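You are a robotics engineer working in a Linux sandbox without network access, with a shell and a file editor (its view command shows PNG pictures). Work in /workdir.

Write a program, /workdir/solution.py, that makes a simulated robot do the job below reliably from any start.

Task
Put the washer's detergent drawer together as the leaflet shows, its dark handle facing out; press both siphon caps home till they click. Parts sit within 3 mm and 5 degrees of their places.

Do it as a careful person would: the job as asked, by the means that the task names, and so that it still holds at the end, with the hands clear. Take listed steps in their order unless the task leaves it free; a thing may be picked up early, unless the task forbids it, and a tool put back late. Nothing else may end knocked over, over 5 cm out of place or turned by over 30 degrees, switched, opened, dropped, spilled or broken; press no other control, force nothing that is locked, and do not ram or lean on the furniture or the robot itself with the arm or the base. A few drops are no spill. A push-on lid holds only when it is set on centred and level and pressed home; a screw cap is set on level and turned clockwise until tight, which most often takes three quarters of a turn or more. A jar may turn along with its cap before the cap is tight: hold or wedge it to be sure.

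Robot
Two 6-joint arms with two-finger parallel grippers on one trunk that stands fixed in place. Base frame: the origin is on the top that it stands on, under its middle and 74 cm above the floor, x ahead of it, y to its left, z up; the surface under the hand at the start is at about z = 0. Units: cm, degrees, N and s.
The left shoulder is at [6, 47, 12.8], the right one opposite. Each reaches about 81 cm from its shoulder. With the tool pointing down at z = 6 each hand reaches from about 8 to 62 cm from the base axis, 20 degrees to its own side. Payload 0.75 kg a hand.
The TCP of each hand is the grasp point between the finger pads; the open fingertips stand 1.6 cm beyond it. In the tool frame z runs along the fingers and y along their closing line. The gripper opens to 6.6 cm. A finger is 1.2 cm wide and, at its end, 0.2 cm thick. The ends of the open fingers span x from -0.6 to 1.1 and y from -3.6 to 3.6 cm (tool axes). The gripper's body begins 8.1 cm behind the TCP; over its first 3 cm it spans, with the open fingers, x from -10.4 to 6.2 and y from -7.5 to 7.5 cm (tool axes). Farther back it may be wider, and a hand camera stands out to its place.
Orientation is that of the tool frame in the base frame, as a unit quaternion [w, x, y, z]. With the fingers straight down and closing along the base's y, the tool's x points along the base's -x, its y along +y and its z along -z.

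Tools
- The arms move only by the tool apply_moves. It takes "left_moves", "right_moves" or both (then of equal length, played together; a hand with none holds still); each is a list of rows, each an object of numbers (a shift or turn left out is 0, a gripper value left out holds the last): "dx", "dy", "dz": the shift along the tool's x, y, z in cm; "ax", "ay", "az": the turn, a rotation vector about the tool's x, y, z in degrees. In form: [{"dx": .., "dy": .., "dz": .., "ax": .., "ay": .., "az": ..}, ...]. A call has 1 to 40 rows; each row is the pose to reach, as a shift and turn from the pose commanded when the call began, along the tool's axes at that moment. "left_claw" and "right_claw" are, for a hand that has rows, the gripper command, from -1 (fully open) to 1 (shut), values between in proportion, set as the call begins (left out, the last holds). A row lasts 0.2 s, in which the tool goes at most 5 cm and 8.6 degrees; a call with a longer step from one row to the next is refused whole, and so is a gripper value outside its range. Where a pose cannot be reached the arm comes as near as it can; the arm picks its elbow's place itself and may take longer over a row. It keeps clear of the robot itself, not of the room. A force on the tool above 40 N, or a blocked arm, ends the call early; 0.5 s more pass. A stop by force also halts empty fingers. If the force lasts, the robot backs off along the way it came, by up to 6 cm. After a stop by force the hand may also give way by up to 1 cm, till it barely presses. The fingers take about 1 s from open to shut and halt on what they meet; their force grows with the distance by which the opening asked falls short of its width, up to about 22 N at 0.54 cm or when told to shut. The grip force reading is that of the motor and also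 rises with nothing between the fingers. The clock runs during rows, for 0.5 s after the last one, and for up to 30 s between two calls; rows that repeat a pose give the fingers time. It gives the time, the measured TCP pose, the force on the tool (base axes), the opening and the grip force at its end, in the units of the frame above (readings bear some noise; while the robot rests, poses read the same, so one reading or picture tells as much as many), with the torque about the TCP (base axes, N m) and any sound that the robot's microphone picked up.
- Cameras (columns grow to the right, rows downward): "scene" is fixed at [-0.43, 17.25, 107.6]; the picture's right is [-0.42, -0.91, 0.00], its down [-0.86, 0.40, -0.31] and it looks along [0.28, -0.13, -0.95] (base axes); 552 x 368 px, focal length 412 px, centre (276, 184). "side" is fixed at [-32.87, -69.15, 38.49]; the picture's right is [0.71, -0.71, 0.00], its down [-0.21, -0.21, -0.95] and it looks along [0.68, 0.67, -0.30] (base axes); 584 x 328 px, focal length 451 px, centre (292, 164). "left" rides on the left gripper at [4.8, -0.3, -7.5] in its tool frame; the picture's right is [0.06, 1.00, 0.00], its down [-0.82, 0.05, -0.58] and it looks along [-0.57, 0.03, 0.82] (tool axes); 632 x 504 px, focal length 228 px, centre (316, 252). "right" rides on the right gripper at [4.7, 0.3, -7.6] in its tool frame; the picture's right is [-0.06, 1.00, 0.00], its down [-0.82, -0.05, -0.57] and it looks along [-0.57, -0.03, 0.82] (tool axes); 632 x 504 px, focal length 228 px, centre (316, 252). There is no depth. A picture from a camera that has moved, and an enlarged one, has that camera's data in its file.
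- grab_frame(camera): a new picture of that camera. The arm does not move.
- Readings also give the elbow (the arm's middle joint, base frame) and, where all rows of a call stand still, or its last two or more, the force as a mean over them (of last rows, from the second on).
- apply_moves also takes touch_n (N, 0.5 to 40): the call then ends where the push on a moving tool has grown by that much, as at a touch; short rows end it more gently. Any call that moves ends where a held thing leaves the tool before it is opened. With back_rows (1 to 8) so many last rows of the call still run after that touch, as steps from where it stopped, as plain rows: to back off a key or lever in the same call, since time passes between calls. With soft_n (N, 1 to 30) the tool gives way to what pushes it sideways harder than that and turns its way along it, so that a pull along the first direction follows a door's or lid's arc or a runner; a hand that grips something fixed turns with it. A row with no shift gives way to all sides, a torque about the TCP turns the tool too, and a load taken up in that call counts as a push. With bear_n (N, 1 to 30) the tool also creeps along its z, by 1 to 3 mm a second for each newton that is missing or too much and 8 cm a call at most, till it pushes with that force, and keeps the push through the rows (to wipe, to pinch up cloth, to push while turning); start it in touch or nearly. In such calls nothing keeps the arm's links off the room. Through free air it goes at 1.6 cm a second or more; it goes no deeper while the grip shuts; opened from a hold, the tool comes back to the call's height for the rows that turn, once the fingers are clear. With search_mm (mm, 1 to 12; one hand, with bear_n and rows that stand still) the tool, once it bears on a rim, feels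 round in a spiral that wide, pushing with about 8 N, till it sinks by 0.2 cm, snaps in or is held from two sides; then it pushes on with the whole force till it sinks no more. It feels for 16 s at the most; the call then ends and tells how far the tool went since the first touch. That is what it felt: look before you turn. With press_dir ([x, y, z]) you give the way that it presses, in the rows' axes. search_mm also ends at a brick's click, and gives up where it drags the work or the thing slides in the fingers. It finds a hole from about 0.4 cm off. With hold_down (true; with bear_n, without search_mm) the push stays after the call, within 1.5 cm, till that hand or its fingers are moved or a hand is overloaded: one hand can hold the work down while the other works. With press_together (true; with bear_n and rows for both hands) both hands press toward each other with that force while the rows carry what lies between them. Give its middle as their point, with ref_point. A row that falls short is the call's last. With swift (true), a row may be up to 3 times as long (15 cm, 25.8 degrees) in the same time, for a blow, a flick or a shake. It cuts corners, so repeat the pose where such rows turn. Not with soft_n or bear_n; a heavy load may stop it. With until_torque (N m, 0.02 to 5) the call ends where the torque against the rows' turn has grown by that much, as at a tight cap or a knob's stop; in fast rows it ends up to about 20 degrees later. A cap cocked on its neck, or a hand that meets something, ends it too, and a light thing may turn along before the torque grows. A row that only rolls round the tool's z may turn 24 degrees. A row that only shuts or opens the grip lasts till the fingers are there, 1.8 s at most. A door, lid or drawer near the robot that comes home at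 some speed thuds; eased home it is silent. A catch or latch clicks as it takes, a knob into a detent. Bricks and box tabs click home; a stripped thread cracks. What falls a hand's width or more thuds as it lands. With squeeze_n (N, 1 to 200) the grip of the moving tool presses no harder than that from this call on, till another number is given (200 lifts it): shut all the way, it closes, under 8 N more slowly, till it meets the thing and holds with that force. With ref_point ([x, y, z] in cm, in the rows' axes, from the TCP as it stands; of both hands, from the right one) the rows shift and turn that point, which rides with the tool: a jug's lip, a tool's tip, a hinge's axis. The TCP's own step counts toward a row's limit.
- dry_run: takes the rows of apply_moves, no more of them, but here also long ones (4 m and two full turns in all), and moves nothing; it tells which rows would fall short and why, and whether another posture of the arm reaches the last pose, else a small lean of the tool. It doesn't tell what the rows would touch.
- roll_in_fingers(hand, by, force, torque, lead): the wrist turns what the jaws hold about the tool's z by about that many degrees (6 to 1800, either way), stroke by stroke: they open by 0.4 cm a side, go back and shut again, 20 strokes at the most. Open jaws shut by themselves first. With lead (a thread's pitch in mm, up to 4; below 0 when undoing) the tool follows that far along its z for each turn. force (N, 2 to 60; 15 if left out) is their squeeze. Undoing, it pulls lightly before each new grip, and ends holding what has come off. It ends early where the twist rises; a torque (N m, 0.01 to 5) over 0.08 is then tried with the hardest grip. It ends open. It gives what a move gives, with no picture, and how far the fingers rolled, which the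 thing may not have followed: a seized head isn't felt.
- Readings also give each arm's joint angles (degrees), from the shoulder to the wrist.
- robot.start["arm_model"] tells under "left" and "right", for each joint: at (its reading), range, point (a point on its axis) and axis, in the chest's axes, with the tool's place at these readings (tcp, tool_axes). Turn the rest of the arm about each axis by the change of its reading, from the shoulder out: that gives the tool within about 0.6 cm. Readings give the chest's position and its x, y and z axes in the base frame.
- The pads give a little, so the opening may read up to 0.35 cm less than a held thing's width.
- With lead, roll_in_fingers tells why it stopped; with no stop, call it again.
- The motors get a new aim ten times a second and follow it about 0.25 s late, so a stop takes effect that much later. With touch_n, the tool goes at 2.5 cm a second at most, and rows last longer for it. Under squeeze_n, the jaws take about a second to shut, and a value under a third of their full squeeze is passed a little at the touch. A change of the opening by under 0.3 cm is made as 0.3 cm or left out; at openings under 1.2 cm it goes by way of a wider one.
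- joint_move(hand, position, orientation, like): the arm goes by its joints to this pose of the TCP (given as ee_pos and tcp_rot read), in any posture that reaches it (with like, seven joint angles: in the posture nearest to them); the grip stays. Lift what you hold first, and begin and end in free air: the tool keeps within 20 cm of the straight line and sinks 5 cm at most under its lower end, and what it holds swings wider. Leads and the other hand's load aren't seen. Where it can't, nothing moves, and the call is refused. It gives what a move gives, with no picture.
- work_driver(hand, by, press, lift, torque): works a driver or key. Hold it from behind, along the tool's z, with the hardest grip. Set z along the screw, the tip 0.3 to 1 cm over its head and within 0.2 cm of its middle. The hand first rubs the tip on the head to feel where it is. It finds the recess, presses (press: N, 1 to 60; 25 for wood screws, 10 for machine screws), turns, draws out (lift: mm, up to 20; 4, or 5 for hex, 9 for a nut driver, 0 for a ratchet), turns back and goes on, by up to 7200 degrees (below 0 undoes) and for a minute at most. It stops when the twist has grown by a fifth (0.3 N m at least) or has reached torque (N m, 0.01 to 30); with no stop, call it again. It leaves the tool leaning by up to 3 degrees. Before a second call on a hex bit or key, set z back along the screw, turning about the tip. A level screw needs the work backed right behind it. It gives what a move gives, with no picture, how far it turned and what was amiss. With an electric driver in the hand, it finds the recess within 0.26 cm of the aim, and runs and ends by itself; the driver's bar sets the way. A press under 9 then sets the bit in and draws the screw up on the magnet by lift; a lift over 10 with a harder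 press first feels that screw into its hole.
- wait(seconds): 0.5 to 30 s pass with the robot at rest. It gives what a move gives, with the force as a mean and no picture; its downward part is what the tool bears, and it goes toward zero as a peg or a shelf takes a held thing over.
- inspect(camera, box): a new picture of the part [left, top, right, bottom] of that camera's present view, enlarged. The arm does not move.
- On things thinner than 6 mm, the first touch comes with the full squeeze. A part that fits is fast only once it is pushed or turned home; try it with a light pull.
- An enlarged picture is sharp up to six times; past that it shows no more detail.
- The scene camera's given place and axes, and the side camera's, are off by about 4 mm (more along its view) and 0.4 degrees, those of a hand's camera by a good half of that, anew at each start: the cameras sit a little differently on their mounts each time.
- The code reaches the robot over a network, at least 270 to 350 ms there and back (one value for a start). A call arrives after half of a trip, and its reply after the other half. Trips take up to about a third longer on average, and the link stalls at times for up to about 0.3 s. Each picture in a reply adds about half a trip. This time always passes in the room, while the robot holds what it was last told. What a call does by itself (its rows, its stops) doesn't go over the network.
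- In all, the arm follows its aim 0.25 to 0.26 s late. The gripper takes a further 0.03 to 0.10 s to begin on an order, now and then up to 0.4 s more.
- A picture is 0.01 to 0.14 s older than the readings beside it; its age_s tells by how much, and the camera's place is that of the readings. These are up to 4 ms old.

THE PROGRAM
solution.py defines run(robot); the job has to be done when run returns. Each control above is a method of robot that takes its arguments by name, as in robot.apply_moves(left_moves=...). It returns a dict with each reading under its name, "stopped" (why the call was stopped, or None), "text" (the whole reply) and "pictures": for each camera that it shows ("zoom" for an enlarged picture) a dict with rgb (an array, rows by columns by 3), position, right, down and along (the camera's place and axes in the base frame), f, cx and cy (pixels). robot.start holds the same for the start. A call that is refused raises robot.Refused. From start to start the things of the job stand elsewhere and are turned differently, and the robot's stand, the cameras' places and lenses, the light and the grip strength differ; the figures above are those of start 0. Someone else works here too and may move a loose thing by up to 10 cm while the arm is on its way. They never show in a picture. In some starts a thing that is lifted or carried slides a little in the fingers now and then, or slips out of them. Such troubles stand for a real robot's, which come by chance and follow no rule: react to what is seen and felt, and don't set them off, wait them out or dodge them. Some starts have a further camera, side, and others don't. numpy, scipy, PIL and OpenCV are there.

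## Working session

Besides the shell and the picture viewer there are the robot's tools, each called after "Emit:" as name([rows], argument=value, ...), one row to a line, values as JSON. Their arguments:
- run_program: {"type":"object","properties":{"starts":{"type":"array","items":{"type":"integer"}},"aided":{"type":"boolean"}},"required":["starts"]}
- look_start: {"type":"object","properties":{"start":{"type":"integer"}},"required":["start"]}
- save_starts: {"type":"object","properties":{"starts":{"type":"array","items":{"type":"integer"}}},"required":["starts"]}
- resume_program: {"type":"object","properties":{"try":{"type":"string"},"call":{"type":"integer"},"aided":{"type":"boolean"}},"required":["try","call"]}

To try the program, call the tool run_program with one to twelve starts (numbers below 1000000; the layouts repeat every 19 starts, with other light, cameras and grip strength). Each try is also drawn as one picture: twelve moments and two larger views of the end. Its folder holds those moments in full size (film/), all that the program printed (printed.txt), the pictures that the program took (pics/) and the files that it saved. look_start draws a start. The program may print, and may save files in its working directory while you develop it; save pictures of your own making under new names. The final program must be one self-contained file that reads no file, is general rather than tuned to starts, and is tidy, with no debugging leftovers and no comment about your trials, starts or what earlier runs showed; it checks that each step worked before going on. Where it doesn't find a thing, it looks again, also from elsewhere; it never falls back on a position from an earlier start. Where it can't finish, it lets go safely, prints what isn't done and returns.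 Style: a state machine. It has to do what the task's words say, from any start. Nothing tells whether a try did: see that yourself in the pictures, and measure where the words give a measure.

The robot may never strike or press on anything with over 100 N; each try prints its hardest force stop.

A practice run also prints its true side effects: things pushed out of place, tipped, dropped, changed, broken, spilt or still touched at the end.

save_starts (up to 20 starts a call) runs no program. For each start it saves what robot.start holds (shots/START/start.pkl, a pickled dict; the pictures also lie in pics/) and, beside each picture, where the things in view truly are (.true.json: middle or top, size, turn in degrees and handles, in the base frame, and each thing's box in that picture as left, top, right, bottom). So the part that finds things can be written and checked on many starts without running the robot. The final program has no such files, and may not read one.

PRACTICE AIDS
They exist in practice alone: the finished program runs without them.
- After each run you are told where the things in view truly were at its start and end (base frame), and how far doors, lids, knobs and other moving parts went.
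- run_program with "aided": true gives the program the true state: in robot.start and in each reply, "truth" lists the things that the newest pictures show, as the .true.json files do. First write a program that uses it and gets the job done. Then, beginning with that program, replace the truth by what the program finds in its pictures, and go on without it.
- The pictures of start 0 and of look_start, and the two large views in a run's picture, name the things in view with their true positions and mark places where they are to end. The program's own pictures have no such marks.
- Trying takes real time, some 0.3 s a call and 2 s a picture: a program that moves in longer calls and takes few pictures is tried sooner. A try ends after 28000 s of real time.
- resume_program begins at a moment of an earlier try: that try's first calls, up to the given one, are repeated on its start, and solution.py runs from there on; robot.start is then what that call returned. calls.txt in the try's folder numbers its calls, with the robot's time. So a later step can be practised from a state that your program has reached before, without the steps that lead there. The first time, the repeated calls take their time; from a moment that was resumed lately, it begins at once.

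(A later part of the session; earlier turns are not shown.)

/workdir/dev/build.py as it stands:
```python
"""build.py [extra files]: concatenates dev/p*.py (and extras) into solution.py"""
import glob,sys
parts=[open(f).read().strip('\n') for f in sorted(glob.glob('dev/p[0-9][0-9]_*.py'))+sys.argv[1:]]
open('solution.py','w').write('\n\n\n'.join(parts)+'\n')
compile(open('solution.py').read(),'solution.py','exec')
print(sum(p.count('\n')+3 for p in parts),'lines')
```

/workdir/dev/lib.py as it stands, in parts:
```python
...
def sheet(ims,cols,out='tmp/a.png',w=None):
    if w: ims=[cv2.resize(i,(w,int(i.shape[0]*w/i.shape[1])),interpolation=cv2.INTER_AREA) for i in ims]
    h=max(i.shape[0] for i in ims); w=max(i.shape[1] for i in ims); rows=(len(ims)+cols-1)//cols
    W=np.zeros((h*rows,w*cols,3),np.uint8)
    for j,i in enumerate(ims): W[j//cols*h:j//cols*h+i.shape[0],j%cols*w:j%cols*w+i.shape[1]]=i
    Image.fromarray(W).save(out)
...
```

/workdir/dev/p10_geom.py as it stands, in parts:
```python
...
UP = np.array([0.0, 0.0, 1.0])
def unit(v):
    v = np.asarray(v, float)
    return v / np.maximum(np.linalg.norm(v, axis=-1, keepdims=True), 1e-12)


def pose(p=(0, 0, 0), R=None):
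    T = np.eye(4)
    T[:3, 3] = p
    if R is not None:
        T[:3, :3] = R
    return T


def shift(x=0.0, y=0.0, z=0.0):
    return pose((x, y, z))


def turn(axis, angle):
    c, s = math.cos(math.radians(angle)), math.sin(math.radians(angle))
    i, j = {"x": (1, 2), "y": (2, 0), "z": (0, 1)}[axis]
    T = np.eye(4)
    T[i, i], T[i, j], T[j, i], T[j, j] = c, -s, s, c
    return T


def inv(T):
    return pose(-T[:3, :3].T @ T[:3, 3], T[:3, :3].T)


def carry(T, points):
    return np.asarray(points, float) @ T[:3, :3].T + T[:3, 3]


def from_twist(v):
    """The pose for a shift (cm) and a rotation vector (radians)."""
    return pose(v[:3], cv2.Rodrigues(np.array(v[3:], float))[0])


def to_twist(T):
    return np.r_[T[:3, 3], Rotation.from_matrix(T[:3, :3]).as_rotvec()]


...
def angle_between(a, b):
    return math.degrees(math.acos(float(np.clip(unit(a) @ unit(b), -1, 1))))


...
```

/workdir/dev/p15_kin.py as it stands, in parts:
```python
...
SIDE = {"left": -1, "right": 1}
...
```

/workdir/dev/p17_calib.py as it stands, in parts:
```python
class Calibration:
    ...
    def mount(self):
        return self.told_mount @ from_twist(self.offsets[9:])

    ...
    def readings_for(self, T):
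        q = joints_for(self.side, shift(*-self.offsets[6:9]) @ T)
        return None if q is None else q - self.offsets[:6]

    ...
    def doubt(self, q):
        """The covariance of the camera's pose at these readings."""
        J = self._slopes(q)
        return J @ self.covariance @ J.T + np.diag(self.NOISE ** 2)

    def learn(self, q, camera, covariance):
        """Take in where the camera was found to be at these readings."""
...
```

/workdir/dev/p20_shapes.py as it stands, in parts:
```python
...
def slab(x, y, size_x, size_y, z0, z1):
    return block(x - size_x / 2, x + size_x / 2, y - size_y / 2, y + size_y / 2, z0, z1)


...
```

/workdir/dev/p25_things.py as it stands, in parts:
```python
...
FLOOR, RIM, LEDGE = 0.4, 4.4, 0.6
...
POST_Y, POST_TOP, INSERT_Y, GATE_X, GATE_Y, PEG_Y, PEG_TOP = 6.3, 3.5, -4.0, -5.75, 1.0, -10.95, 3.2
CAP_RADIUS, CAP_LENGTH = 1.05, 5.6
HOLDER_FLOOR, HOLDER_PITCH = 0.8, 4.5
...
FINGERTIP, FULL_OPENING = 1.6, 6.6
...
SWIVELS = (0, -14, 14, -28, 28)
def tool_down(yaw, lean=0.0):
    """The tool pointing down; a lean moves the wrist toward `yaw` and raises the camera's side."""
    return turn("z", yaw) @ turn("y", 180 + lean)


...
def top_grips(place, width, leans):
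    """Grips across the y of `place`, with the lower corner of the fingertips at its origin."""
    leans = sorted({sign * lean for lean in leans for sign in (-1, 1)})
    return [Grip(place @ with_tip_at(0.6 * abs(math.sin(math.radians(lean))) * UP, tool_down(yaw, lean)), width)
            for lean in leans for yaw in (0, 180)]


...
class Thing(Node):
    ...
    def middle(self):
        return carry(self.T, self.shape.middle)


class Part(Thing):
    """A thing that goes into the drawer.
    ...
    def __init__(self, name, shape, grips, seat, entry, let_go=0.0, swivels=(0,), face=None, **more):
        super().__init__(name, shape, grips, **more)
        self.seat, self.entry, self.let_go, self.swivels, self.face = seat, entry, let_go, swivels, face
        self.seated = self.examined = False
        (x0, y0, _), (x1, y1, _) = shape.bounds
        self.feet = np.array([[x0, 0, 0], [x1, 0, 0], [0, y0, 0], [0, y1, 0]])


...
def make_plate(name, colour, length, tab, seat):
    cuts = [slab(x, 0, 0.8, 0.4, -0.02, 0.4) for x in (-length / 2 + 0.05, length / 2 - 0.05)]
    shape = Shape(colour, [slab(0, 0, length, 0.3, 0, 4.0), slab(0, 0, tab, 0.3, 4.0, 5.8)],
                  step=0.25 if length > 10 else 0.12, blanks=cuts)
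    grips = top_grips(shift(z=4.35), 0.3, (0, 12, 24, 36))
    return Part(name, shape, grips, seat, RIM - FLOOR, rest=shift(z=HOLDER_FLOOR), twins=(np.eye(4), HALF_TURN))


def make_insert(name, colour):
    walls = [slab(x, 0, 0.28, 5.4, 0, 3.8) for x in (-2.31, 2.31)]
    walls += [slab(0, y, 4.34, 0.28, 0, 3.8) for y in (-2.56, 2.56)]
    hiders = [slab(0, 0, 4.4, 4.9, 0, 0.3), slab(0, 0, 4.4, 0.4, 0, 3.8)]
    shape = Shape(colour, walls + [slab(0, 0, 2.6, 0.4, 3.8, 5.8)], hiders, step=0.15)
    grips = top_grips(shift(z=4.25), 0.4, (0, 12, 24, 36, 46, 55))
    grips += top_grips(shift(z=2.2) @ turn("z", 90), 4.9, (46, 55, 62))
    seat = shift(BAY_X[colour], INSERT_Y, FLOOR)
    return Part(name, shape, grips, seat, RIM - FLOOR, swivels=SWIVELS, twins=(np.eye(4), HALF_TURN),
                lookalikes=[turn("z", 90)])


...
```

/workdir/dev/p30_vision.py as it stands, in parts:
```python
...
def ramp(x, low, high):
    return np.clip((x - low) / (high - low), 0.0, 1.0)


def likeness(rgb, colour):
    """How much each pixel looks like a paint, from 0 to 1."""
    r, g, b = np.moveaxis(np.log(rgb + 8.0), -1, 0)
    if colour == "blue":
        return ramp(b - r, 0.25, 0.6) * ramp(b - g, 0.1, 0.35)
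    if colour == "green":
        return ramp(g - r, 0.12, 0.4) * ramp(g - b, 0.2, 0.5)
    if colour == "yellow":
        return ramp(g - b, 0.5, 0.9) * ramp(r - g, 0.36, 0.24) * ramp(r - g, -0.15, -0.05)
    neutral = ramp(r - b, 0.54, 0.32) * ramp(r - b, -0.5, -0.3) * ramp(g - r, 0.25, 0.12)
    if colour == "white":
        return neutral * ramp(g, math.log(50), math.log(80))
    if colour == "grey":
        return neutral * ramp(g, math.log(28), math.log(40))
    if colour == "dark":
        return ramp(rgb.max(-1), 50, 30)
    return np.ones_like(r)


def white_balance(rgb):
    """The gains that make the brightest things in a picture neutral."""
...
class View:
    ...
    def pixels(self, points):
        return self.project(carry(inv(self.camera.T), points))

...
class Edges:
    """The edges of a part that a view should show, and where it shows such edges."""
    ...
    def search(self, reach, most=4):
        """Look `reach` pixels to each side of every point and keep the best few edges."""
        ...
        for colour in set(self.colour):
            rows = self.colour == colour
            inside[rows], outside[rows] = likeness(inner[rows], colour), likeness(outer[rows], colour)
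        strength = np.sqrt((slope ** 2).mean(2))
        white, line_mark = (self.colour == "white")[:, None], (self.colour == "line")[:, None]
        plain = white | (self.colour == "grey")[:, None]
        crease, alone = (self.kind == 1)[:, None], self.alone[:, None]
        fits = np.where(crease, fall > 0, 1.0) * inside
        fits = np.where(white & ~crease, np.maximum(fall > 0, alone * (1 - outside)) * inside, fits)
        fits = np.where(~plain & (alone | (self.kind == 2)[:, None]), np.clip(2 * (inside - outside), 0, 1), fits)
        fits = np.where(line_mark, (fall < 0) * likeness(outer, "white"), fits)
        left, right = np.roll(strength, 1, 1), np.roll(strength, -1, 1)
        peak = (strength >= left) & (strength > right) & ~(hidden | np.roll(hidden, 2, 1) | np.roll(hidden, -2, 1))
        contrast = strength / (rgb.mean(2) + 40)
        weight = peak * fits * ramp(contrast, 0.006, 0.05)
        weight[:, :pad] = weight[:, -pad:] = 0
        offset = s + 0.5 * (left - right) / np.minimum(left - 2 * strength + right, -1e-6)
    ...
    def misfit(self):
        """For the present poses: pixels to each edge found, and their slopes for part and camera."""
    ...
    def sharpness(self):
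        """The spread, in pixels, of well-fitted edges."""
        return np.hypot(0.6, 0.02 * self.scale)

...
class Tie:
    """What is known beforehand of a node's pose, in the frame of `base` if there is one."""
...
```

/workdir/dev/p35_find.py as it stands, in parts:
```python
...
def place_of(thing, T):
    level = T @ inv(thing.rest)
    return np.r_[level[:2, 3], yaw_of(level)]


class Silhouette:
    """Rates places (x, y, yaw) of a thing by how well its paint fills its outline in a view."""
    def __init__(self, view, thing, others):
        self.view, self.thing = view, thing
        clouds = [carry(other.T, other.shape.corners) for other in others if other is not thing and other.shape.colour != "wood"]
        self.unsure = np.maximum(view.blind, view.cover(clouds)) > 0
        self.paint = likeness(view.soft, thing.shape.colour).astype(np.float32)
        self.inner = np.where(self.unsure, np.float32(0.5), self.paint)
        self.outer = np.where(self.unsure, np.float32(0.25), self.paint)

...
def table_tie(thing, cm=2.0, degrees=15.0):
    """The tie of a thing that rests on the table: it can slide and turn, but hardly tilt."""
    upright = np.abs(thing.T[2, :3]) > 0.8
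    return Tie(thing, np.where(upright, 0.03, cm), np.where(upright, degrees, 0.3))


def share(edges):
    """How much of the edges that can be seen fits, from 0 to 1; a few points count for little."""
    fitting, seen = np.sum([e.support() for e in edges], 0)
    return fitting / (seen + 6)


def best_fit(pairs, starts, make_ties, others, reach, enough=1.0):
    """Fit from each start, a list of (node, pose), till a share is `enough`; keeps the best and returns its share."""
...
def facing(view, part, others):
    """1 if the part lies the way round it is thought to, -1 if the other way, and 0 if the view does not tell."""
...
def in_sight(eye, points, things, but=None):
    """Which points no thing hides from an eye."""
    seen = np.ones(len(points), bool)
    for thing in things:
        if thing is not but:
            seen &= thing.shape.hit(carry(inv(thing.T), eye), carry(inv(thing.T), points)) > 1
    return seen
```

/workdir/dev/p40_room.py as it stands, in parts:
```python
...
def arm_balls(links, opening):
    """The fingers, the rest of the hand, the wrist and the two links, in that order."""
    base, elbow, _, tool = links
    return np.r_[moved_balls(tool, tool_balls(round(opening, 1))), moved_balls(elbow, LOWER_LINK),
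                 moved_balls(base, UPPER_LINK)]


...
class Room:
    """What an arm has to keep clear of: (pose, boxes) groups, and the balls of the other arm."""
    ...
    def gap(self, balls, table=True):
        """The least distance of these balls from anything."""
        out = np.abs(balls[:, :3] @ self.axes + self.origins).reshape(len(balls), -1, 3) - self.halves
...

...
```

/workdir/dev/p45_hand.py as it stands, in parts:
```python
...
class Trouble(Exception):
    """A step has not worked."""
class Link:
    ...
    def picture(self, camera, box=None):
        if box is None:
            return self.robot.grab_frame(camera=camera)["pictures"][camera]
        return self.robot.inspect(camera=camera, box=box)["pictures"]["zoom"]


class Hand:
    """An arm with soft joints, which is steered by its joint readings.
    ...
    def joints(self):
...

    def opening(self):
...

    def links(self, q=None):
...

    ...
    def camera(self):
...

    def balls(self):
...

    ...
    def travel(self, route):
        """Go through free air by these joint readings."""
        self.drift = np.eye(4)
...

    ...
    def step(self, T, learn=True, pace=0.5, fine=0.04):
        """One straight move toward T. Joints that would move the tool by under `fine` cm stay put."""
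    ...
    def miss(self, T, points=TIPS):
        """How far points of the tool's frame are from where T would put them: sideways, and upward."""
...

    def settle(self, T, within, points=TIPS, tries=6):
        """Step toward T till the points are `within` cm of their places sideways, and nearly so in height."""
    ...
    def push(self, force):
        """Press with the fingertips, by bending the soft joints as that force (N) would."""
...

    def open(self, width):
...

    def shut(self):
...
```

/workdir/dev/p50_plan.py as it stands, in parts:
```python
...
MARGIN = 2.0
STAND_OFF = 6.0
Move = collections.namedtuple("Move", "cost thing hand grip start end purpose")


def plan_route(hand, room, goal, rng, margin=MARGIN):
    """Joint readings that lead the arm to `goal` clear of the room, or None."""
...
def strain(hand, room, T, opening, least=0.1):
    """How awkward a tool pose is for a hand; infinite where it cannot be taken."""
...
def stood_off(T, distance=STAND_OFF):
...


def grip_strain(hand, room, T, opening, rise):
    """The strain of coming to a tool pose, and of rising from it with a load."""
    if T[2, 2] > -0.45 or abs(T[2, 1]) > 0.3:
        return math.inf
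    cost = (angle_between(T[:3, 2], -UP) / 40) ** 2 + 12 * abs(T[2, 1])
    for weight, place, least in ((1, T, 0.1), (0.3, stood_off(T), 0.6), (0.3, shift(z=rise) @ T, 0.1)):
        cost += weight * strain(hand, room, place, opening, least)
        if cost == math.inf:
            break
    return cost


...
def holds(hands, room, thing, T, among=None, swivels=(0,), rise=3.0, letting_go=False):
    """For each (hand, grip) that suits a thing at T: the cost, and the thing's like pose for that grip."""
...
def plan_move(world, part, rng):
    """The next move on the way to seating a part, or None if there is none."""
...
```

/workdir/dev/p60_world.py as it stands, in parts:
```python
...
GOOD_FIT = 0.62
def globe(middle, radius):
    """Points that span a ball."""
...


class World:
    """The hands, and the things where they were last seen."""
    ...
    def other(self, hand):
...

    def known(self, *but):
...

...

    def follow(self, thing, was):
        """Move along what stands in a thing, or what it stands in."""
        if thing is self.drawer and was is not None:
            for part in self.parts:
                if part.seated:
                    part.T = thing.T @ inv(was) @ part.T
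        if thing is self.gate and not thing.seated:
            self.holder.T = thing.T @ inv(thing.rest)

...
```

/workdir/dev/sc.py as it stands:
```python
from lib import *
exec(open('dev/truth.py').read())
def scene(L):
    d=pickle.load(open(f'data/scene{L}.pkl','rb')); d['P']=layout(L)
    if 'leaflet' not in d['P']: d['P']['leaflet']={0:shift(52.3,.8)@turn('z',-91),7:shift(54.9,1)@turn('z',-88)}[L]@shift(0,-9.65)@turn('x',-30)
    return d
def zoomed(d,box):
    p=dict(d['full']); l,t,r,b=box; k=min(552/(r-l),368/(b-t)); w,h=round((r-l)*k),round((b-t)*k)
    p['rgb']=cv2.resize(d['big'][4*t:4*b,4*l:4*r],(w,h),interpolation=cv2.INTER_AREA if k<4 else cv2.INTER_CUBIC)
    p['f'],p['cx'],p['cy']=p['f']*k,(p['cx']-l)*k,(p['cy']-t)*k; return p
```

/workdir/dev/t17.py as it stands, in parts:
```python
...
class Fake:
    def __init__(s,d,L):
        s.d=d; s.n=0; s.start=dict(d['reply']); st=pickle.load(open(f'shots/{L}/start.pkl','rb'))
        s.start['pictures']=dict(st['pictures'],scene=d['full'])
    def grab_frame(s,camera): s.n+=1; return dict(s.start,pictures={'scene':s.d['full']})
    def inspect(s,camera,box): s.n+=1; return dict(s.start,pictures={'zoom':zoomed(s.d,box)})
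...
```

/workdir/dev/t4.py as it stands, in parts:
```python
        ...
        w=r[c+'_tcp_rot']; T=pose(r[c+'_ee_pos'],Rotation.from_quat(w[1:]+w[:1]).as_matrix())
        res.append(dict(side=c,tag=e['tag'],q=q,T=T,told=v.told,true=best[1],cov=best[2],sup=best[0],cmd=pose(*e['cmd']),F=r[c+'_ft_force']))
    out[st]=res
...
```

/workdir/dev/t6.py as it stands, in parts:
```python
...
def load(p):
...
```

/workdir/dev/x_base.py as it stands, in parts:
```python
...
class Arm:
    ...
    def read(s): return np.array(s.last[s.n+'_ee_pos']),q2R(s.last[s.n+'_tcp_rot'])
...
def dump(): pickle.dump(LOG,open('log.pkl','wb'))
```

View /workdir/tmp/a.png

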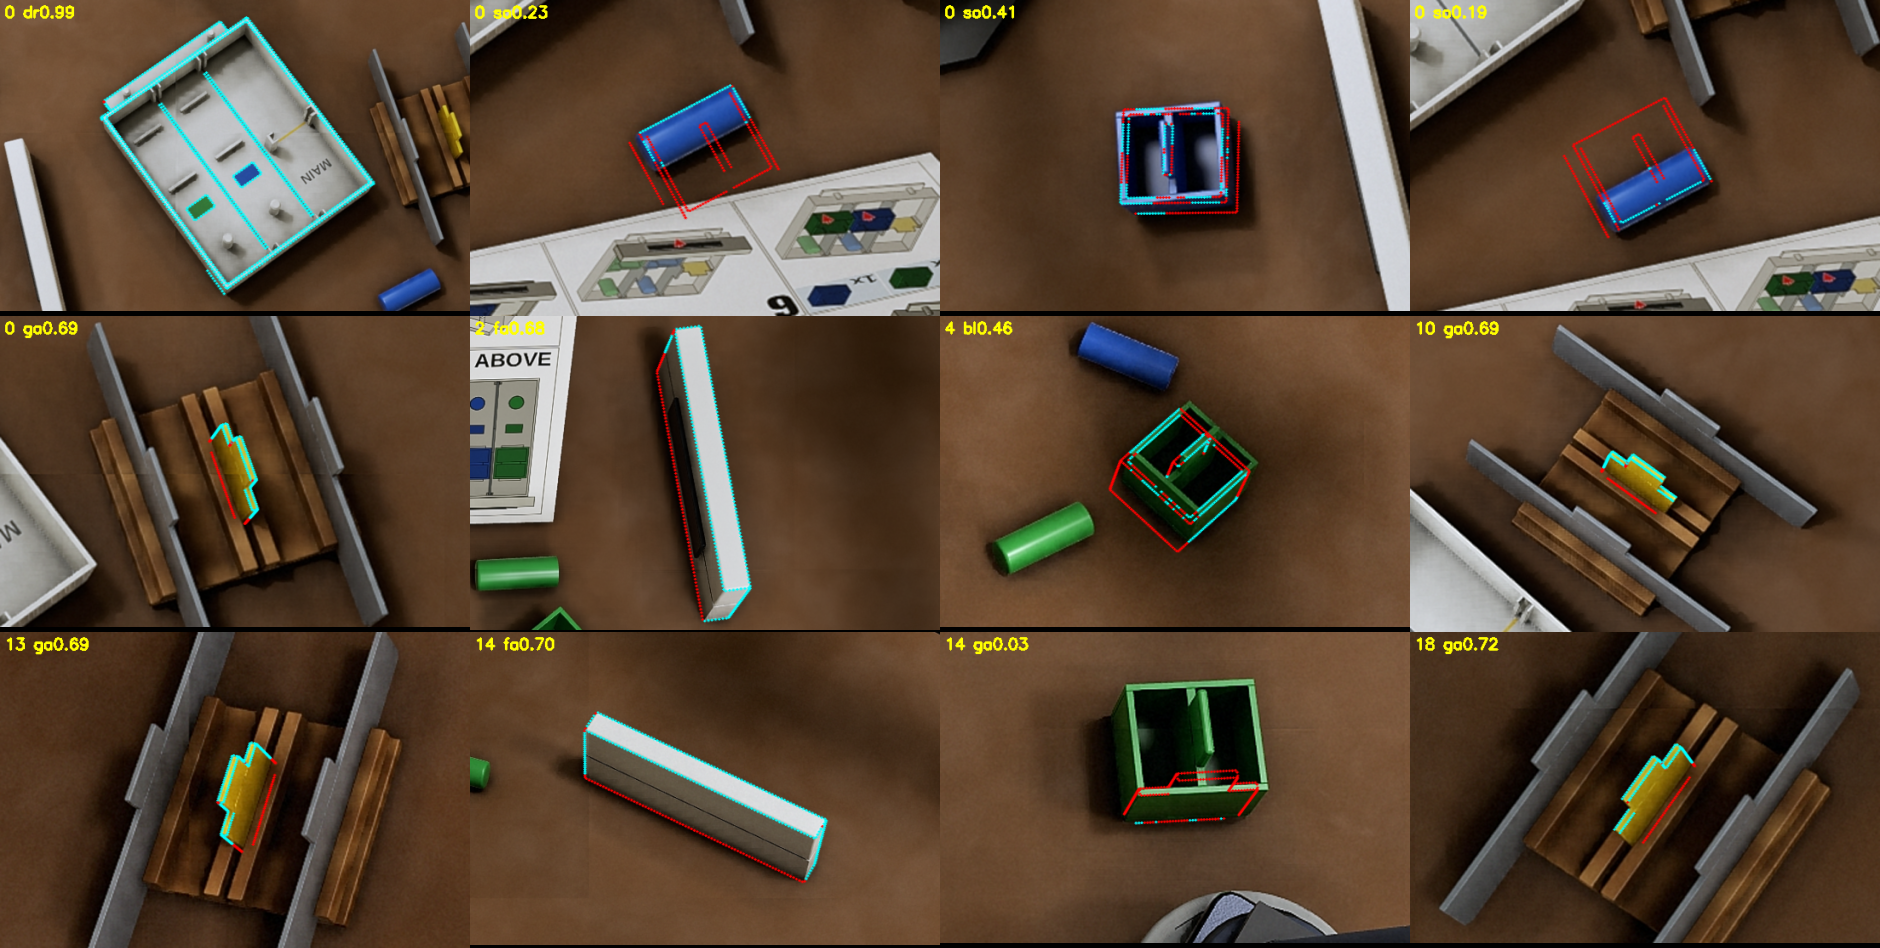

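```bash
cd /workdir && python - <<'E'
s=open('dev/p30_vision.py').read()
s=s.replace("ramp(b - r, 0.25, 0.6) * ramp(b - g, 0.1, 0.35)","ramp(b - r, 0.14, 0.36) * ramp(b - g, 0.08, 0.24)")
s=s.replace("ramp(g - r, 0.12, 0.4) * ramp(g - b, 0.2, 0.5)","ramp(g - r, 0.08, 0.26) * ramp(g - b, 0.12, 0.36)")
s=s.replace("ramp(r - g, -0.15, -0.05)","ramp(r - g, -0.1, -0.02)")
s=s.replace("fits = np.where(white & ~crease, np.maximum(fall > 0, alone * (1 - outside)) * inside, fits)",
"fits = np.where(white & ~crease, np.maximum((fall > 0) * np.maximum(inside, 0.35), alone * (1 - outside) * inside), fits)")
open('dev/p30_vision.py','w').write(s)
s=open('dev/p60_world.py').read()
a=s.index("    def follow(self"); 
s=s[:a]+'''    def put(self, thing, T):
        """Note a thing's pose. What is seated in the drawer, and the holder of the plates, move along."""
        if thing is self.drawer:
            for part in self.parts:
                if part.seated:
                    part.T = T @ part.T_in_drawer
        if thing is self.gate and not thing.lifted:
            self.holder.T = None if T is None else T @ inv(thing.rest)
        thing.T = T

    def confirm(self, thing, T, hand=None, doubtful=True):
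        """Look closely at whether a thing rests near T, and if so keep its exact pose."""
        was = thing.T
        view = self.view(hand, globe(carry(T, thing.shape.middle), thing.radius + 1.5))
        reach = (0.6 + thing.radius / 20) * view.f / np.linalg.norm(T[:3, 3] - view.camera.T[:3, 3])
        for attempt in range(2):
            self.put(thing, T)
            starts = [[(thing, T @ move)] for move in [np.eye(4), *(thing.lookalikes if doubtful else ())]]
            quality, _ = best_fit([(view, thing)], starts, lambda: [table_tie(thing)], self.known(), reach)
            if quality > (GOOD_FIT if attempt else 0.8):
                self.put(thing, thing.T)
                return True
            T = thing.T if quality > GOOD_FIT or not doubtful else next(iter(self.guesses(thing, view)), T)
        self.put(thing, was)
        return False

    def guesses(self, thing, view):
        inside = [part for part in self.parts if part.seated and thing is self.drawer]
        return Silhouette(view, thing, self.known(self.holder, *inside)).guesses()

    def seek(self, thing, view, hand=None):
        """Look for a thing anywhere in a view."""
        guesses = self.guesses(thing, view)
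        if thing is self.leaflet and guesses:
            thing.T = guesses[0]
            return True
        thing.examined = False
        return any(self.confirm(thing, T, hand) for T in guesses)

    def scene_views(self, whole, near, radius):
        """Ever more trouble to find a thing: near where it was, in the whole picture, and bit by bit."""
        if near is not None:
            yield self.view(around=globe(near, radius + 8))
        yield whole
        for x, y in itertools.product((28, 8, 48), (22, -22, 0, -42, 42)):
            yield self.view(around=globe(np.array([x, y, 2.0]), 15))

    def survey(self, wanted=()):
        """Check with the scene camera where everything is, `wanted` things closely. Returns what it cannot find."""
        view = self.view()
        loose = [part for part in self.parts if not part.seated and all(hand.load is not part for hand in self.hands)]
        lost = {}
        for thing in [self.drawer, self.leaflet] + sorted(loose, key=lambda part: (part.shape.colour == "grey", -part.radius)):
            if thing.T is None:
                lost[thing] = None
            elif thing is not self.leaflet:
                rate = Silhouette(view, thing, self.known(self.holder)).rate(place_of(thing, thing.T)[None])[0]
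                if (thing in wanted or rate < 0.2) and not self.confirm(thing, thing.T, doubtful=False):
                    lost[thing] = thing.middle()
        for thing in lost:
            if thing is not self.drawer:
                self.put(thing, None)
        missing = []
        for thing, near in lost.items():
            if thing.shape.colour == "grey" and self.holder.T is not None:
                near = self.holder.middle()
            if not any(self.seek(thing, some) for some in self.scene_views(view, near, thing.radius)):
                missing.append(thing)
        return missing
'''
open('dev/p60_world.py','w').write(s)
s=open('dev/p35_find.py').read()
s=s.replace(''' if other is not thing and other.shape.colour != "wood"]''',''' if other is not thing]''')
open('dev/p35_find.py','w').write(s)
s=open('dev/p25_things.py').read()
s=s.replace("        self.seated = self.examined = False\n","        self.seated = self.examined = self.lifted = False\n        self.T_in_drawer = None\n")
open('dev/p25_things.py','w').write(s)
E
python dev/t17.py "range(19)"
```

```text
0 dr.99 fa.87 so.86 bl.96 ga.84 bl.94 gr.96 ri.94 le.96 []  12 2s
1 dr.98 fa.83 so.95 bl.79 bl.79 ga.95 bl.87 gr.96 ri.97 le.96 []  12 4s
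2 dr.97 fa.88 so.86 bl.91 ga.92 bl.93 gr.90 ri.94 le.92 []  12 2s
3 dr.95 fa.94 so.95 bl.95 ga.90 bl.94 gr.97 ri.95 le.96 []  12 3s
4 dr.99 fa.83 so.90 bl.92 ga.93 bl.95 gr.95 ri.94 le.94 []  12 2s
5 dr.99 fa.80 fa.82 so.94 bl.83 ga.90 bl.85 gr.84 ri.95 le.97 []  12 2s
6 dr.99 fa.89 so.94 bl.97 ga.88 bl.89 gr.85 ri.93 le.93 []  blue cap 0.7 -89 12 2s
7 dr.90 fa.97 so.86 bl.92 ga.95 bl.82 gr.93 ri.95 le.97 []  12 3s
8 dr.89 fa.86 so.95 bl.92 ga.94 bl.96 gr.97 ri.94 le.86 []  12 2s
9 dr.99 fa.98 so.91 bl.92 ga.95 bl.94 gr.95 ri.97 le.97 []  12 2s
10 dr.91 fa.92 so.88 bl.97 ga.90 bl.92 gr.87 ri.96 le.96 []  12 3s
11 dr.98 fa.94 so.91 bl.93 ga.96 bl.94 gr.97 ri.97 le.97 []  12 2s
12 dr.93 fa.97 so.84 bl.96 ga.90 bl.97 gr.96 ri.95 le.97 []  12 2s
13 dr.93 fa.89 so.96 bl.87 ga.86 bl.97 gr.91 ri.97 le.96 []  12 2s
14 dr.98 fa.86 so.95 bl.92 ga.01 ga.00 ga.88 bl.97 gr.97 ri.93 le.93 []  14 2s
15 dr.93 fa.95 so.91 bl.90 ga.93 bl.97 gr.81 ri.97 le.97 []  12 3s
16 dr.99 fa.97 so.97 bl.98 ga.96 bl.96 gr.97 ri.97 le.96 []  12 2s
17 dr.99 fa.90 so.95 bl.89 ga.95 bl.87 gr.96 ri.94 le.95 []  12 2s
18 dr.97 fa.93 so.84 bl.93 ga.93 bl.79 bl.79 gr.83 ri.97 le.97 []  12 3s
```

```bash
cd /workdir && python - <<'E'
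s=open('dev/p50_plan.py').read()
s=s.replace('''def grip_strain(''','''def viewpoints(hand, room, middle, rng, fault, distances=(19, 28), leans=(0, 60), margin=MARGIN):
    """Joint readings, best first, for the hand's camera to look at a point; `fault(q, eye)` rates them."""
    lens, found = hand.calibration.mount()[:3, 3], []
    for _ in range(1500):
        attitude = tool_down(rng.uniform(0, 360), rng.uniform(*leans)) @ turn("z", rng.uniform(0, 360))
        T = pose(middle) @ attitude @ pose(-rng.uniform(*distances) * PAST_FINGERS - lens)
        cost = strain(hand, room, T, FULL_OPENING, margin)
        if cost < math.inf:
            q = hand.calibration.readings_for(T)
            found.append((cost + fault(q, carry(T, lens)) + abs(q[3]) / 150 + abs(q[5]) / 300, q))
    return [q for cost, q in sorted(found, key=lambda item: item[0])[:8] if cost < math.inf]


def hidden_share(eye, points, things, balls):
    """How many of the points these things and balls hide from an eye, from 0 to 1."""
    way = points - eye
    t = np.clip((balls[:, :3] - eye) @ way.T / (way ** 2).sum(1), 0, 1)
    passing = np.linalg.norm(eye + t[..., None] * way - balls[:, None, :3], axis=2) - balls[:, 3:]
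    return 1 - (in_sight(eye, points, things) & (passing > 0.3).all(0)).mean()


def grip_strain(''')
s=s.replace('''STAND_OFF = 6.0
''','''STAND_OFF = 6.0
PAST_FINGERS = unit((-0.2, 0, 1))
''')
open('dev/p50_plan.py','w').write(s)
s=open('dev/p25_things.py').read()
s=s.replace("return Part(name, shape, grips, seat, RIM - FLOOR, swivels=SWIVELS","return Part(name, shape, grips, seat, PLATE_HEIGHT, swivels=SWIVELS")
s=s.replace("CAP_RADIUS, CAP_LENGTH = 1.05, 5.6","CAP_RADIUS, CAP_LENGTH, PLATE_HEIGHT = 1.05, 5.6, 5.8").replace("slab(0, 0, tab, 0.3, 4.0, 5.8)","slab(0, 0, tab, 0.3, 4.0, PLATE_HEIGHT)")
open('dev/p25_things.py','w').write(s)
s=open('dev/p45_hand.py').read()
s=s.replace('''        if box is None:
            return self.robot.grab_frame(camera=camera)["pictures"][camera]
        return self.robot.inspect(camera=camera, box=box)["pictures"]["zoom"]
''','''        reply = self.robot.grab_frame(camera=camera) if box is None else self.robot.inspect(camera=camera, box=box)
        self.reply = {**self.reply, **reply}
        return reply["pictures"][camera if box is None else "zoom"]
''')
open('dev/p45_hand.py','w').write(s)
E
cat > dev/p70_skills.py <<'E'
# ----------------------------------------------------------------------------
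# What the hands can do
# ----------------------------------------------------------------------------

PRESS_GRIPS = top_grips(shift(z=CAP_LENGTH), 0.0, (0, 12, 24, 36))


class Skills:
    """Single steps of the job. Each checks its result and raises Trouble if that is wrong."""

    def __init__(self, world):
        self.world, self.rng = world, np.random.default_rng(0)

    def home(self, hand):
        return pose((26, -47 * SIDE[hand.side], 27)) @ tool_down(0)

    def go(self, hand, goals, margin=MARGIN, room=None):
        """Take the arm through free air to the first of these joint readings that it can get to."""
        room = room or self.world.room(beside=hand)
        for goal in goals:
            route = None if goal is None else plan_route(hand, room, goal, self.rng, margin)
            if route:
                return hand.travel(route)
        raise Trouble(f"the {hand.side} arm finds no free way")

    def go_to(self, hand, T):
        self.go(hand, [hand.calibration.readings_for(T)])

    def go_home(self, *hands):
        for hand in hands or self.world.hands:
            if gap(hand.tool(), self.home(hand))[0] > 6:
                self.go_to(hand, self.home(hand))

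    def sight(self, hand, view):
        """Take over where a view's camera has turned out to be."""
        hand.drift = view.camera.T @ inv(hand.calibration.camera(hand.joints()))

    def calibrate(self, hand):
        """Learn how the arm truly stands, from looks at the drawer in varied postures."""
        world, calibration, drawer = self.world, hand.calibration, self.world.drawer
        for _ in range(10):
            margin = 2.5 if len(calibration.sightings) > 1 else 5.0
            fault = lambda q, eye: -0.4 * np.linalg.slogdet(calibration.doubt(q))[1]
            self.go(hand, viewpoints(hand, world.room(beside=hand), drawer.middle(), self.rng, fault,
                                     (24, 34), (0, 45), margin), margin)
            view = world.view(hand, globe(drawer.middle(), drawer.radius + margin))
            if hand.side not in world.gains:
                world.gains[hand.side] = white_balance(view.rgb)
                view = world.view(hand, globe(drawer.middle(), drawer.radius + margin))
            q, told = hand.joints(), view.camera.T
            errors = [np.zeros(6), *self.rng.multivariate_normal(np.zeros(6), calibration.doubt(q), 14)]
            quality, covariance = best_fit([(view, drawer)], [[(view.camera, told @ from_twist(e))] for e in errors],
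                                           lambda: [Tie(view.camera, 2, 5)], world.known(), view.f / 12, 0.85)
            if quality > 0.75:
                calibration.learn(q, view.camera.T, covariance)
            if len(calibration.sightings) == 5:
                return
        raise Trouble(f"the {hand.side} camera does not see the drawer well")

    def look_at(self, hand, thing):
        """Find the hand's pose relative to a thing that rests on the table."""
        world, was = self.world, thing.T
        view = world.view(hand, globe(thing.middle(), thing.radius + 2.0))
        told, reach = view.camera.T, 0.8 * view.f / np.linalg.norm(thing.middle() - view.camera.T[:3, 3])
        slides = [(0, 0), (0.8, 0), (-0.8, 0), (0, 0.8), (0, -0.8)]
        quality, _ = best_fit([(view, thing)], [[(view.camera, told), (thing, shift(*s) @ was)] for s in slides],
                              lambda: [Tie(view.camera, 0.25, 0.25), table_tie(thing, 0.5, 5)], world.known(), reach, 0.75)
        if quality < 0.55:
            thing.T = was
            raise Trouble(f"the {thing.name} is not where it was")
        world.put(thing, thing.T)
        self.sight(hand, view)
        return view

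    def examine(self, part):
        """Find out which way round a part lies, by a look at either of its two telling sides."""
        world, options = self.world, []
        others = world.known(part)

        def fault(q, eye):
            costs = []
            for T in (part.T, part.T @ part.face.backward):
                spots = carry(T, part.face.spots)
                angle = angle_between(eye - spots.mean(0), T[:3, :3] @ part.face.normal)
                costs.append(math.inf if angle > 64 else angle / 20 + 10 * (1 - in_sight(eye, spots, others).mean()))
            return min(costs)

        for hand in sorted(world.hands, key=lambda hand: SIDE[hand.side] * part.T[1, 3]):
            goals = viewpoints(hand, world.room(beside=hand), part.middle(), self.rng, fault, (19, 34), (25, 65))
            for _ in range(2 if goals else 0):
                self.go(hand, goals)
                verdict = facing(self.look_at(hand, part), part, others)
                if verdict:
                    part.T, part.examined = part.T if verdict > 0 else part.T @ part.face.backward, True
                    return
                goals = goals[3:] or goals
            self.go_home(hand)
        raise Trouble(f"cannot see which way round the {part.name} lies")

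    def take(self, move):
        """Grip a thing on the table."""
        hand, thing, grip = move.hand, move.thing, move.grip
        like = inv(thing.T) @ move.start
        self.go_home(self.world.other(hand))
        hand.open(grip.wide)
        self.go_to(hand, stood_off(move.start @ grip.T))
        for distance, within in ((2.5, 0.3), (0.0, 0.15)):
            self.look_at(hand, thing)
            hand.settle(stood_off(thing.T @ like @ grip.T, distance), within, tries=4)
        aside, above = hand.miss(thing.T @ like @ grip.T)
        if aside > 0.5 or abs(above) > 0.45:
            raise Trouble(f"the fingers do not get around the {thing.name}")
        slip = to_twist(inv(thing.T @ like @ grip.T) @ hand.tool())
        hand.shut()
        if not grip.width - 0.5 < hand.opening() < grip.width + 0.4:
            raise Trouble(f"the fingers have not closed on the {thing.name}")
        hand.load, hand.grip = thing, grip.T @ from_twist(slip * (1, 0, 1, 0, 1, 0))

    def lift(self, hand, height=3.5):
        hand.load.lifted = True
        hand.step(shift(z=height) @ hand.tool(), learn=False, pace=0.3)

    def let_go(self, hand, grip):
        hand.open(grip.loose)
        hand.step(stood_off(hand.tool(), 2.0), learn=False, pace=0.3)
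        hand.step(stood_off(hand.tool(), STAND_OFF - 2.0), learn=False)

    def lay_down(self, move):
        """Put the held part on the table."""
        hand, T = move.hand, move.end @ move.hand.grip
        self.go_to(hand, shift(z=3.5) @ T)
        hand.settle(shift(z=0.8) @ T, 0.2, tries=3)
        hand.step(shift(z=-0.15) @ T, learn=False, pace=0.2)
        self.let_go(hand, move.grip)
        move.thing.T = move.end

    def post_watcher(self, hand, seat):
        """Have the other hand watch, from the side, how the held part meets the drawer."""
        world, part, watcher = self.world, hand.load, self.world.other(hand)
        poses = [shift(z=height) @ seat @ hand.grip for height in (part.let_go, part.entry + 0.5)]
        arms = [arm_balls(hand.links(q), FULL_OPENING / 2) for q in map(hand.solve, poses + [stood_off(poses[0])]) if q is not None]
        room = world.room(beside=watcher)
        room = Room(room.groups, np.concatenate([room.balls, *arms]))
        points = carry(shift(z=part.entry + 0.5) @ seat, np.r_[part.feet, part.feet + 2 * UP])
        others, across = world.known(part), poses[0][:3, 1]

        def fault(q, eye):
            way = eye - points.mean(0)
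            return (6 * hidden_share(eye, points, others, arms[-2]) + 3 * (1 - abs(unit(way) @ across))
                    + abs(angle_between(way, UP) - 50) / 25 + np.linalg.norm(way) / 12)

        watcher.open(FULL_OPENING)
        self.go(watcher, viewpoints(watcher, room, points.mean(0), self.rng, fault, (19, 36), (25, 70)))
        return watcher

    def observe(self, hand, watcher, part, first=False):
        """Find a part, and both hands, relative to the drawer."""
        world, was = self.world, part.T
        around = np.r_[globe(part.middle(), part.radius + 1.5), globe(carry(world.drawer.T, part.seat[:3, 3]), 8.0)]
        views = [world.view(some, around) for some in (hand, watcher)]
        part.T = was = hand.tool() @ inv(hand.grip) if hand.load is part else was
        reach = 0.035 * max(view.f for view in views)
        loose = 0.4 if first else 0.15
        ties = lambda: [Tie(view.camera, loose, loose) for view in views]
        fit([(view, world.drawer) for view in views], ties(), world.known(), reach * (1.5 if first else 0.6))
        if hand.load is part:
            was = views[0].camera.T @ inv(hand.calibration.mount()) @ inv(hand.grip)
        tool = hand.tool()
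        slips = [(0, 0), (0.6, 0), (0, 12), (0, -12), (0.6, 25), (0.6, -25), (1.2, 0)]
        cameras = [(view.camera, view.camera.T) for view in views]
        starts = [cameras + [(part, tool @ shift(z=z) @ turn("y", angle) @ inv(tool) @ was)] for z, angle in slips]
        pairs = [(view, thing) for view in views for thing in (part, world.drawer)]
        results = []
        for start in starts:
            for node, T in start:
                node.T = T
            edges, _ = fit(pairs, ties() + [Tie(part, 0.3, 4)], world.known(), reach)
            results.append((share(edges[0::2]), share(edges[1::2]), [node.T for node, _ in start]))
            if results[-1][0] > 0.72:
                break
        on_part, on_drawer, poses = max(results, key=lambda result: result[0])
        if on_drawer < GOOD_FIT or on_part < 0.5:
            part.T = was
            raise Trouble("the drawer is not where it was" if on_drawer < GOOD_FIT else f"the {part.name} is not to be seen")
        for (node, _), T in zip(starts[0], poses):
            node.T = T
        for some, view in zip((hand, watcher), views):
            self.sight(some, view)
        if hand.load is part:
            hand.grip = inv(part.T) @ hand.tool()

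    def insert(self, move):
        """Set the held part into the drawer and let go of it."""
        world, hand, part = self.world, move.hand, move.thing
        seat = move.end
        aim = lambda height: shift(z=height) @ seat @ hand.grip
        feet = lambda: carry(inv(hand.grip), part.feet)
        height = lambda: carry(inv(seat) @ part.T, part.feet)[:, 2]
        self.go_to(hand, aim(part.entry + 3.0))
        watcher = self.post_watcher(hand, seat)
        self.observe(hand, watcher, part, first=True)
        for attempt in range(8):
            hand.settle(aim(part.entry + 0.5), 0.1, feet(), tries=3)
            self.observe(hand, watcher, part)
            hand.settle(aim(part.entry + 0.35), 0.07, feet(), tries=6)
            level = part.entry + 0.35
            while level > part.let_go - 0.2:
                level = max(level - 1.1, part.let_go - 0.2)
                hand.step(aim(level), learn=False, pace=0.2)
                if hand.miss(aim(level), feet())[1] > 0.55:
                    break
            self.observe(hand, watcher, part)
            if height().max() < part.let_go + 0.3:
                break
            hand.step(aim(part.entry + 0.8), learn=False, pace=0.3)
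        else:
            raise Trouble(f"the {part.name} does not go in")
        self.let_go(hand, move.grip)
        part.T = seat
        self.observe(hand, watcher, part)
        part.seated, part.T_in_drawer = True, inv(world.drawer.T) @ part.T

    def press(self, cap):
        """Press a cap down with the shut fingertips till it clicks."""
        world = self.world
        options = holds(world.hands, world.room(cap), cap, cap.T, itertools.product(world.hands, PRESS_GRIPS), letting_go=True)
        if not options:
            raise Trouble(f"no hand reaches the top of the {cap.name}")
        (hand, grip), (_, like) = min(options.items(), key=lambda item: item[1][0])
        like = inv(cap.T) @ like
        self.go_home(world.other(hand))
        hand.shut()
        self.go_to(hand, shift(z=3.0) @ cap.T @ like @ grip.T)
        view = world.view(hand, globe(cap.middle(), 9.0))
        fit([(view, world.drawer), (view, cap)], [Tie(view.camera, 0.4, 0.4)], world.known(), 0.05 * view.f)
        self.sight(hand, view)
        T = cap.T @ like @ grip.T
        hand.settle(shift(z=0.5) @ T, 0.12, hand.TIPS[:1])
        hand.step(shift(z=-0.3) @ T, learn=False, pace=0.2)
        for force in (8, 14, 20, 26, 32):
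            hand.push(-force * UP)
            print("PUSH", force, hand.miss(T, hand.TIPS[:1]), world.link.reply["text"])
            if "click" in world.link.reply["text"]:
                break
        hand.step(shift(z=3.0) @ T, learn=False, pace=0.3)
        cap.pressed = True
E
cat > dev/p80_machine.py <<'E'
# ----------------------------------------------------------------------------
# The job, as a state machine: each state does its work and names the next
# ----------------------------------------------------------------------------

class Job:
    def __init__(self, robot):
        self.world = World(robot)
        self.skills = Skills(self.world)
        self.part = self.move = None

    def run(self):
        state = self.clear_view
        while state:
            state = state()

    def clear_view(self):
        for hand in self.world.hands:
            hand.step(self.skills.home(hand), learn=False, pace=0.8)
        return self.survey

    def survey(self):
        missing = self.world.survey()
        if missing:
            raise Trouble(f"cannot find the {missing[0].name}")
        return self.calibrate

    def calibrate(self):
        for hand in self.world.hands:
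            self.skills.calibrate(hand)
            self.skills.go_home(hand)
        return self.choose

    def choose(self):
        self.skills.go_home()
        self.part = next((part for part in self.world.parts if not part.seated), None)
        if self.part is None:
            return None
        missing = self.world.survey([self.world.drawer, self.part])
        if missing:
            raise Trouble(f"cannot find the {missing[0].name}")
        if self.part.face and not self.part.examined:
            self.skills.examine(self.part)
        self.move = plan_move(self.world, self.part, self.skills.rng)
        if self.move is None:
            raise Trouble(f"no hand can take the {self.part.name}")
        return self.take

    def take(self):
        self.skills.take(self.move)
        return {"seat": self.insert, "park": self.lay_down}[self.move.purpose]

    def lay_down(self):
        self.skills.lift(self.move.hand)
        self.skills.lay_down(self.move)
        return self.choose

    def insert(self):
        self.skills.lift(self.move.hand)
        self.skills.insert(self.move)
        return self.press if self.part.let_go else self.choose

    def press(self):
        self.skills.press(self.part)
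        return self.choose


def run(robot):
    Job(robot).run()
E
cat > dev/x_debug.py <<'E'
import pickle, sys, time, traceback, os
np.set_printoptions(precision=2, suppress=True, linewidth=200)
_LOG = open('log.txt', 'w'); _S = dict(n=0, calls=0, pics=0, world=None, depth=0, t0=time.time()); _KEEP = {}
_print = print
def print(*a):
    w = _S['world']
    _print('%4d %5.0f' % (_S['calls'], w.link.reply.get('time_s', 0) if w else 0), *a, file=_LOG, flush=True)
def _say(*a):
    print(*a); _print(*a)
def _draw(view, edges, text):
    im = np.ascontiguousarray((255 * (view.rgb.clip(0, 255) / 255) ** 0.75).astype(np.uint8))
    for e in edges:
        if e.view is not view or not len(e.p): continue
        u = view.pixels(carry(e.part.T, e.p))
        ok = ((np.abs(e.misfit()[0]) < 2 * e.sharpness()[:, None]) * e.weight).max(1) > 0.2
        for q, o, v in zip(u, ok, e.open):
            cv2.circle(im, tuple(int(x) for x in np.round(q * 16)), 14, (0, 255, 255) if o else (255, 0, 0) if v else (255, 0, 255), -1, cv2.LINE_AA, 4)
    cv2.putText(im, text, (5, 20), 0, 0.6, (255, 255, 0), 2)
    return im[..., ::-1]
_PAIRS = {}
_fit = fit
def fit(pairs, ties, others=(), reach=8.0):
    for v, p in pairs: _PAIRS.setdefault(v, {})[p] = list(others)
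    return _fit(pairs, ties, others, reach)
def _flush(tag):
    out = []
    for v, parts in _PAIRS.items():
        ed = [Edges(v, p, [o for o in oth if o.T is not None]).search(4) for p, oth in parts.items() if p.T is not None]
        txt = '%d:%s ' % (v.number, v.name[0]) + ' '.join('%s%.2f' % (e.part.name[:2], share([e])) for e in ed)
        cv2.imwrite('v%03d.jpg' % v.number, _draw(v, ed, txt + ' ' + tag), [1, 88]); out.append(txt)
        _KEEP[v.number].update(fitted=v.camera.T, poses={t.name: t.T for t in _S['world'].things})
    _PAIRS.clear()
    return ' | '.join(out)
_view = World.view
def _view2(self, hand=None, around=None):
    v = _view(self, hand, around); _S['n'] += 1; v.number, v.name = _S['n'], hand.side if hand else 'scene'
    _KEEP[v.number] = dict(name=v.name, png=cv2.imencode('.png', v.rgb.clip(0, 255).astype(np.uint8))[1], blind=np.packbits(v.blind > 0), f=v.f, centre=v.centre, camera=v.camera.T,
                           before={t.name: t.T for t in self.things}, q=[h.joints() for h in self.hands], call=_S['calls'])
    return v
World.view = _view2
def _fmt(T):
    v = to_twist(T); return '[%.2f %.2f %.2f|%.1f %.1f %.1f]' % (*v[:3], *np.degrees(v[3:]))
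def _wrap(cls, name, after=None, before=None):
    f = getattr(cls, name, None)
    if f is None: return
    def g(self, *a, **k):
        if before: print(before(self, *a, **k))
        try:
            r = f(self, *a, **k)
        except Trouble as t:
            if not hasattr(t, 'said'): t.said = True; print('  !!', name, t, _flush(name))
            raise
        if after: print(' ', name, after(self, r, *a, **k), _flush(name))
        return r
    g.__name__ = name
    setattr(cls, name, g)
def _rel(part):
    w = _S['world']; T = inv(w.drawer.T @ part.seat) @ part.T
    return _fmt(min((T @ t for t in part.twins), key=lambda X: gap(X, np.eye(4))[1]))
def _mv(m): return '%s %s %s cost %.1f lean %.0f>%.0f' % (m.purpose, m.thing.name, m.hand.side, m.cost, angle_between((m.start @ m.grip.T)[:3, 2], -UP), angle_between((m.end @ m.grip.T)[:3, 2], -UP))
def _drift(h): return _fmt(inv(h.calibration.links(h.joints())[3]) @ h.tool())
_wrap(World, 'confirm', lambda s, r, t, *a, **k: '%s %s %s' % (t.name, r, None if t.T is None else place_of(t, t.T).round(1)))
_wrap(Calibration, 'learn', before=lambda s, q, c, cov: '  learn %s %s %s' % (s.side, _fmt(inv(s.camera(q)) @ c), _flush('cal')))
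_wrap(Skills, 'look_at', lambda s, r, h, t: '%s %s drift %s' % (t.name, place_of(t, t.T).round(1), _drift(h)))
_wrap(Skills, 'examine', lambda s, r, p: '%s %s' % (p.name, place_of(p, p.T).round(1)))
_wrap(Skills, 'take', lambda s, r, m: 'opening %.2f slip %s' % (m.hand.opening(), _fmt(inv(m.grip.T) @ m.hand.grip)), lambda s, m: 'TAKE ' + _mv(m))
_wrap(Skills, 'observe', lambda s, r, h, w, p, **k: '%s grip %s drift %s' % (_rel(p), _fmt(inv(_S['job'].move.grip.T) @ h.grip) if h.load is p else '', _drift(h)))
_wrap(Skills, 'press', lambda s, r, p: '')
_send = Hand._send_rows
def _send2(self, path, options):
    _send(self, path, options)
    if self.load is not None and getattr(self.load, 'seat', None) is not None and np.linalg.norm((inv(_S['world'].drawer.T @ self.load.seat) @ self.load.T)[:2, 3]) < 2:
        print('      at', _rel(self.load), np.round(self.link.reply[self.side + '_ft_force']))
Hand._send_rows = _send2
class _Robot:
    def __init__(s, r): s.r, s.start, s.Refused = r, r.start, r.Refused
    def __getattr__(s, n):
        def g(**k):
            _S['calls'] += 1; r = getattr(s.r, n)(**k)
            odd = {k: v for k, v in r.items() if k not in s.start and k not in ('pictures', 'truth', 'text') and v is not None and 'mean' not in k}
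            if odd or r.get('stopped'): print('   reply', n, odd, r.get('stopped'))
            if n == 'grab_frame' and not _S.get('shown'): _S['shown'] = 1; print(list(r))
            if r.get('truth'): _S['truth'] = r['truth']
            return r
        return g
def run(robot):
    try:
        job = _S['job'] = Job(_Robot(robot)); _S['world'] = job.world
        job.run()
    except Exception:
        print(traceback.format_exc()); _print(traceback.format_exc()[-300:])
    print(_flush('end'))
    pickle.dump(_KEEP, open('views.pkl', 'wb'))
    _say('calls', _S['calls'], 'real %.0f' % (time.time() - _S['t0']), 'seated', sum(p.seated for p in _S['world'].parts))
E
cat > dev/vs.py <<'E'
"""vs.py rundir ids [cols] [width]: contact sheet of annotated views"""
from lib import *
ids=eval(sys.argv[2]); ims=[np.array(Image.open(f'runs/{sys.argv[1]}/v{i:03d}.jpg')) for i in ids if os.path.exists(f'runs/{sys.argv[1]}/v{i:03d}.jpg')]
sheet(ims,int(sys.argv[3]) if len(sys.argv)>3 else 3,w=int(sys.argv[4]) if len(sys.argv)>4 else None)
E
python dev/build.py dev/x_debug.py
```

```text
1845 lines
```

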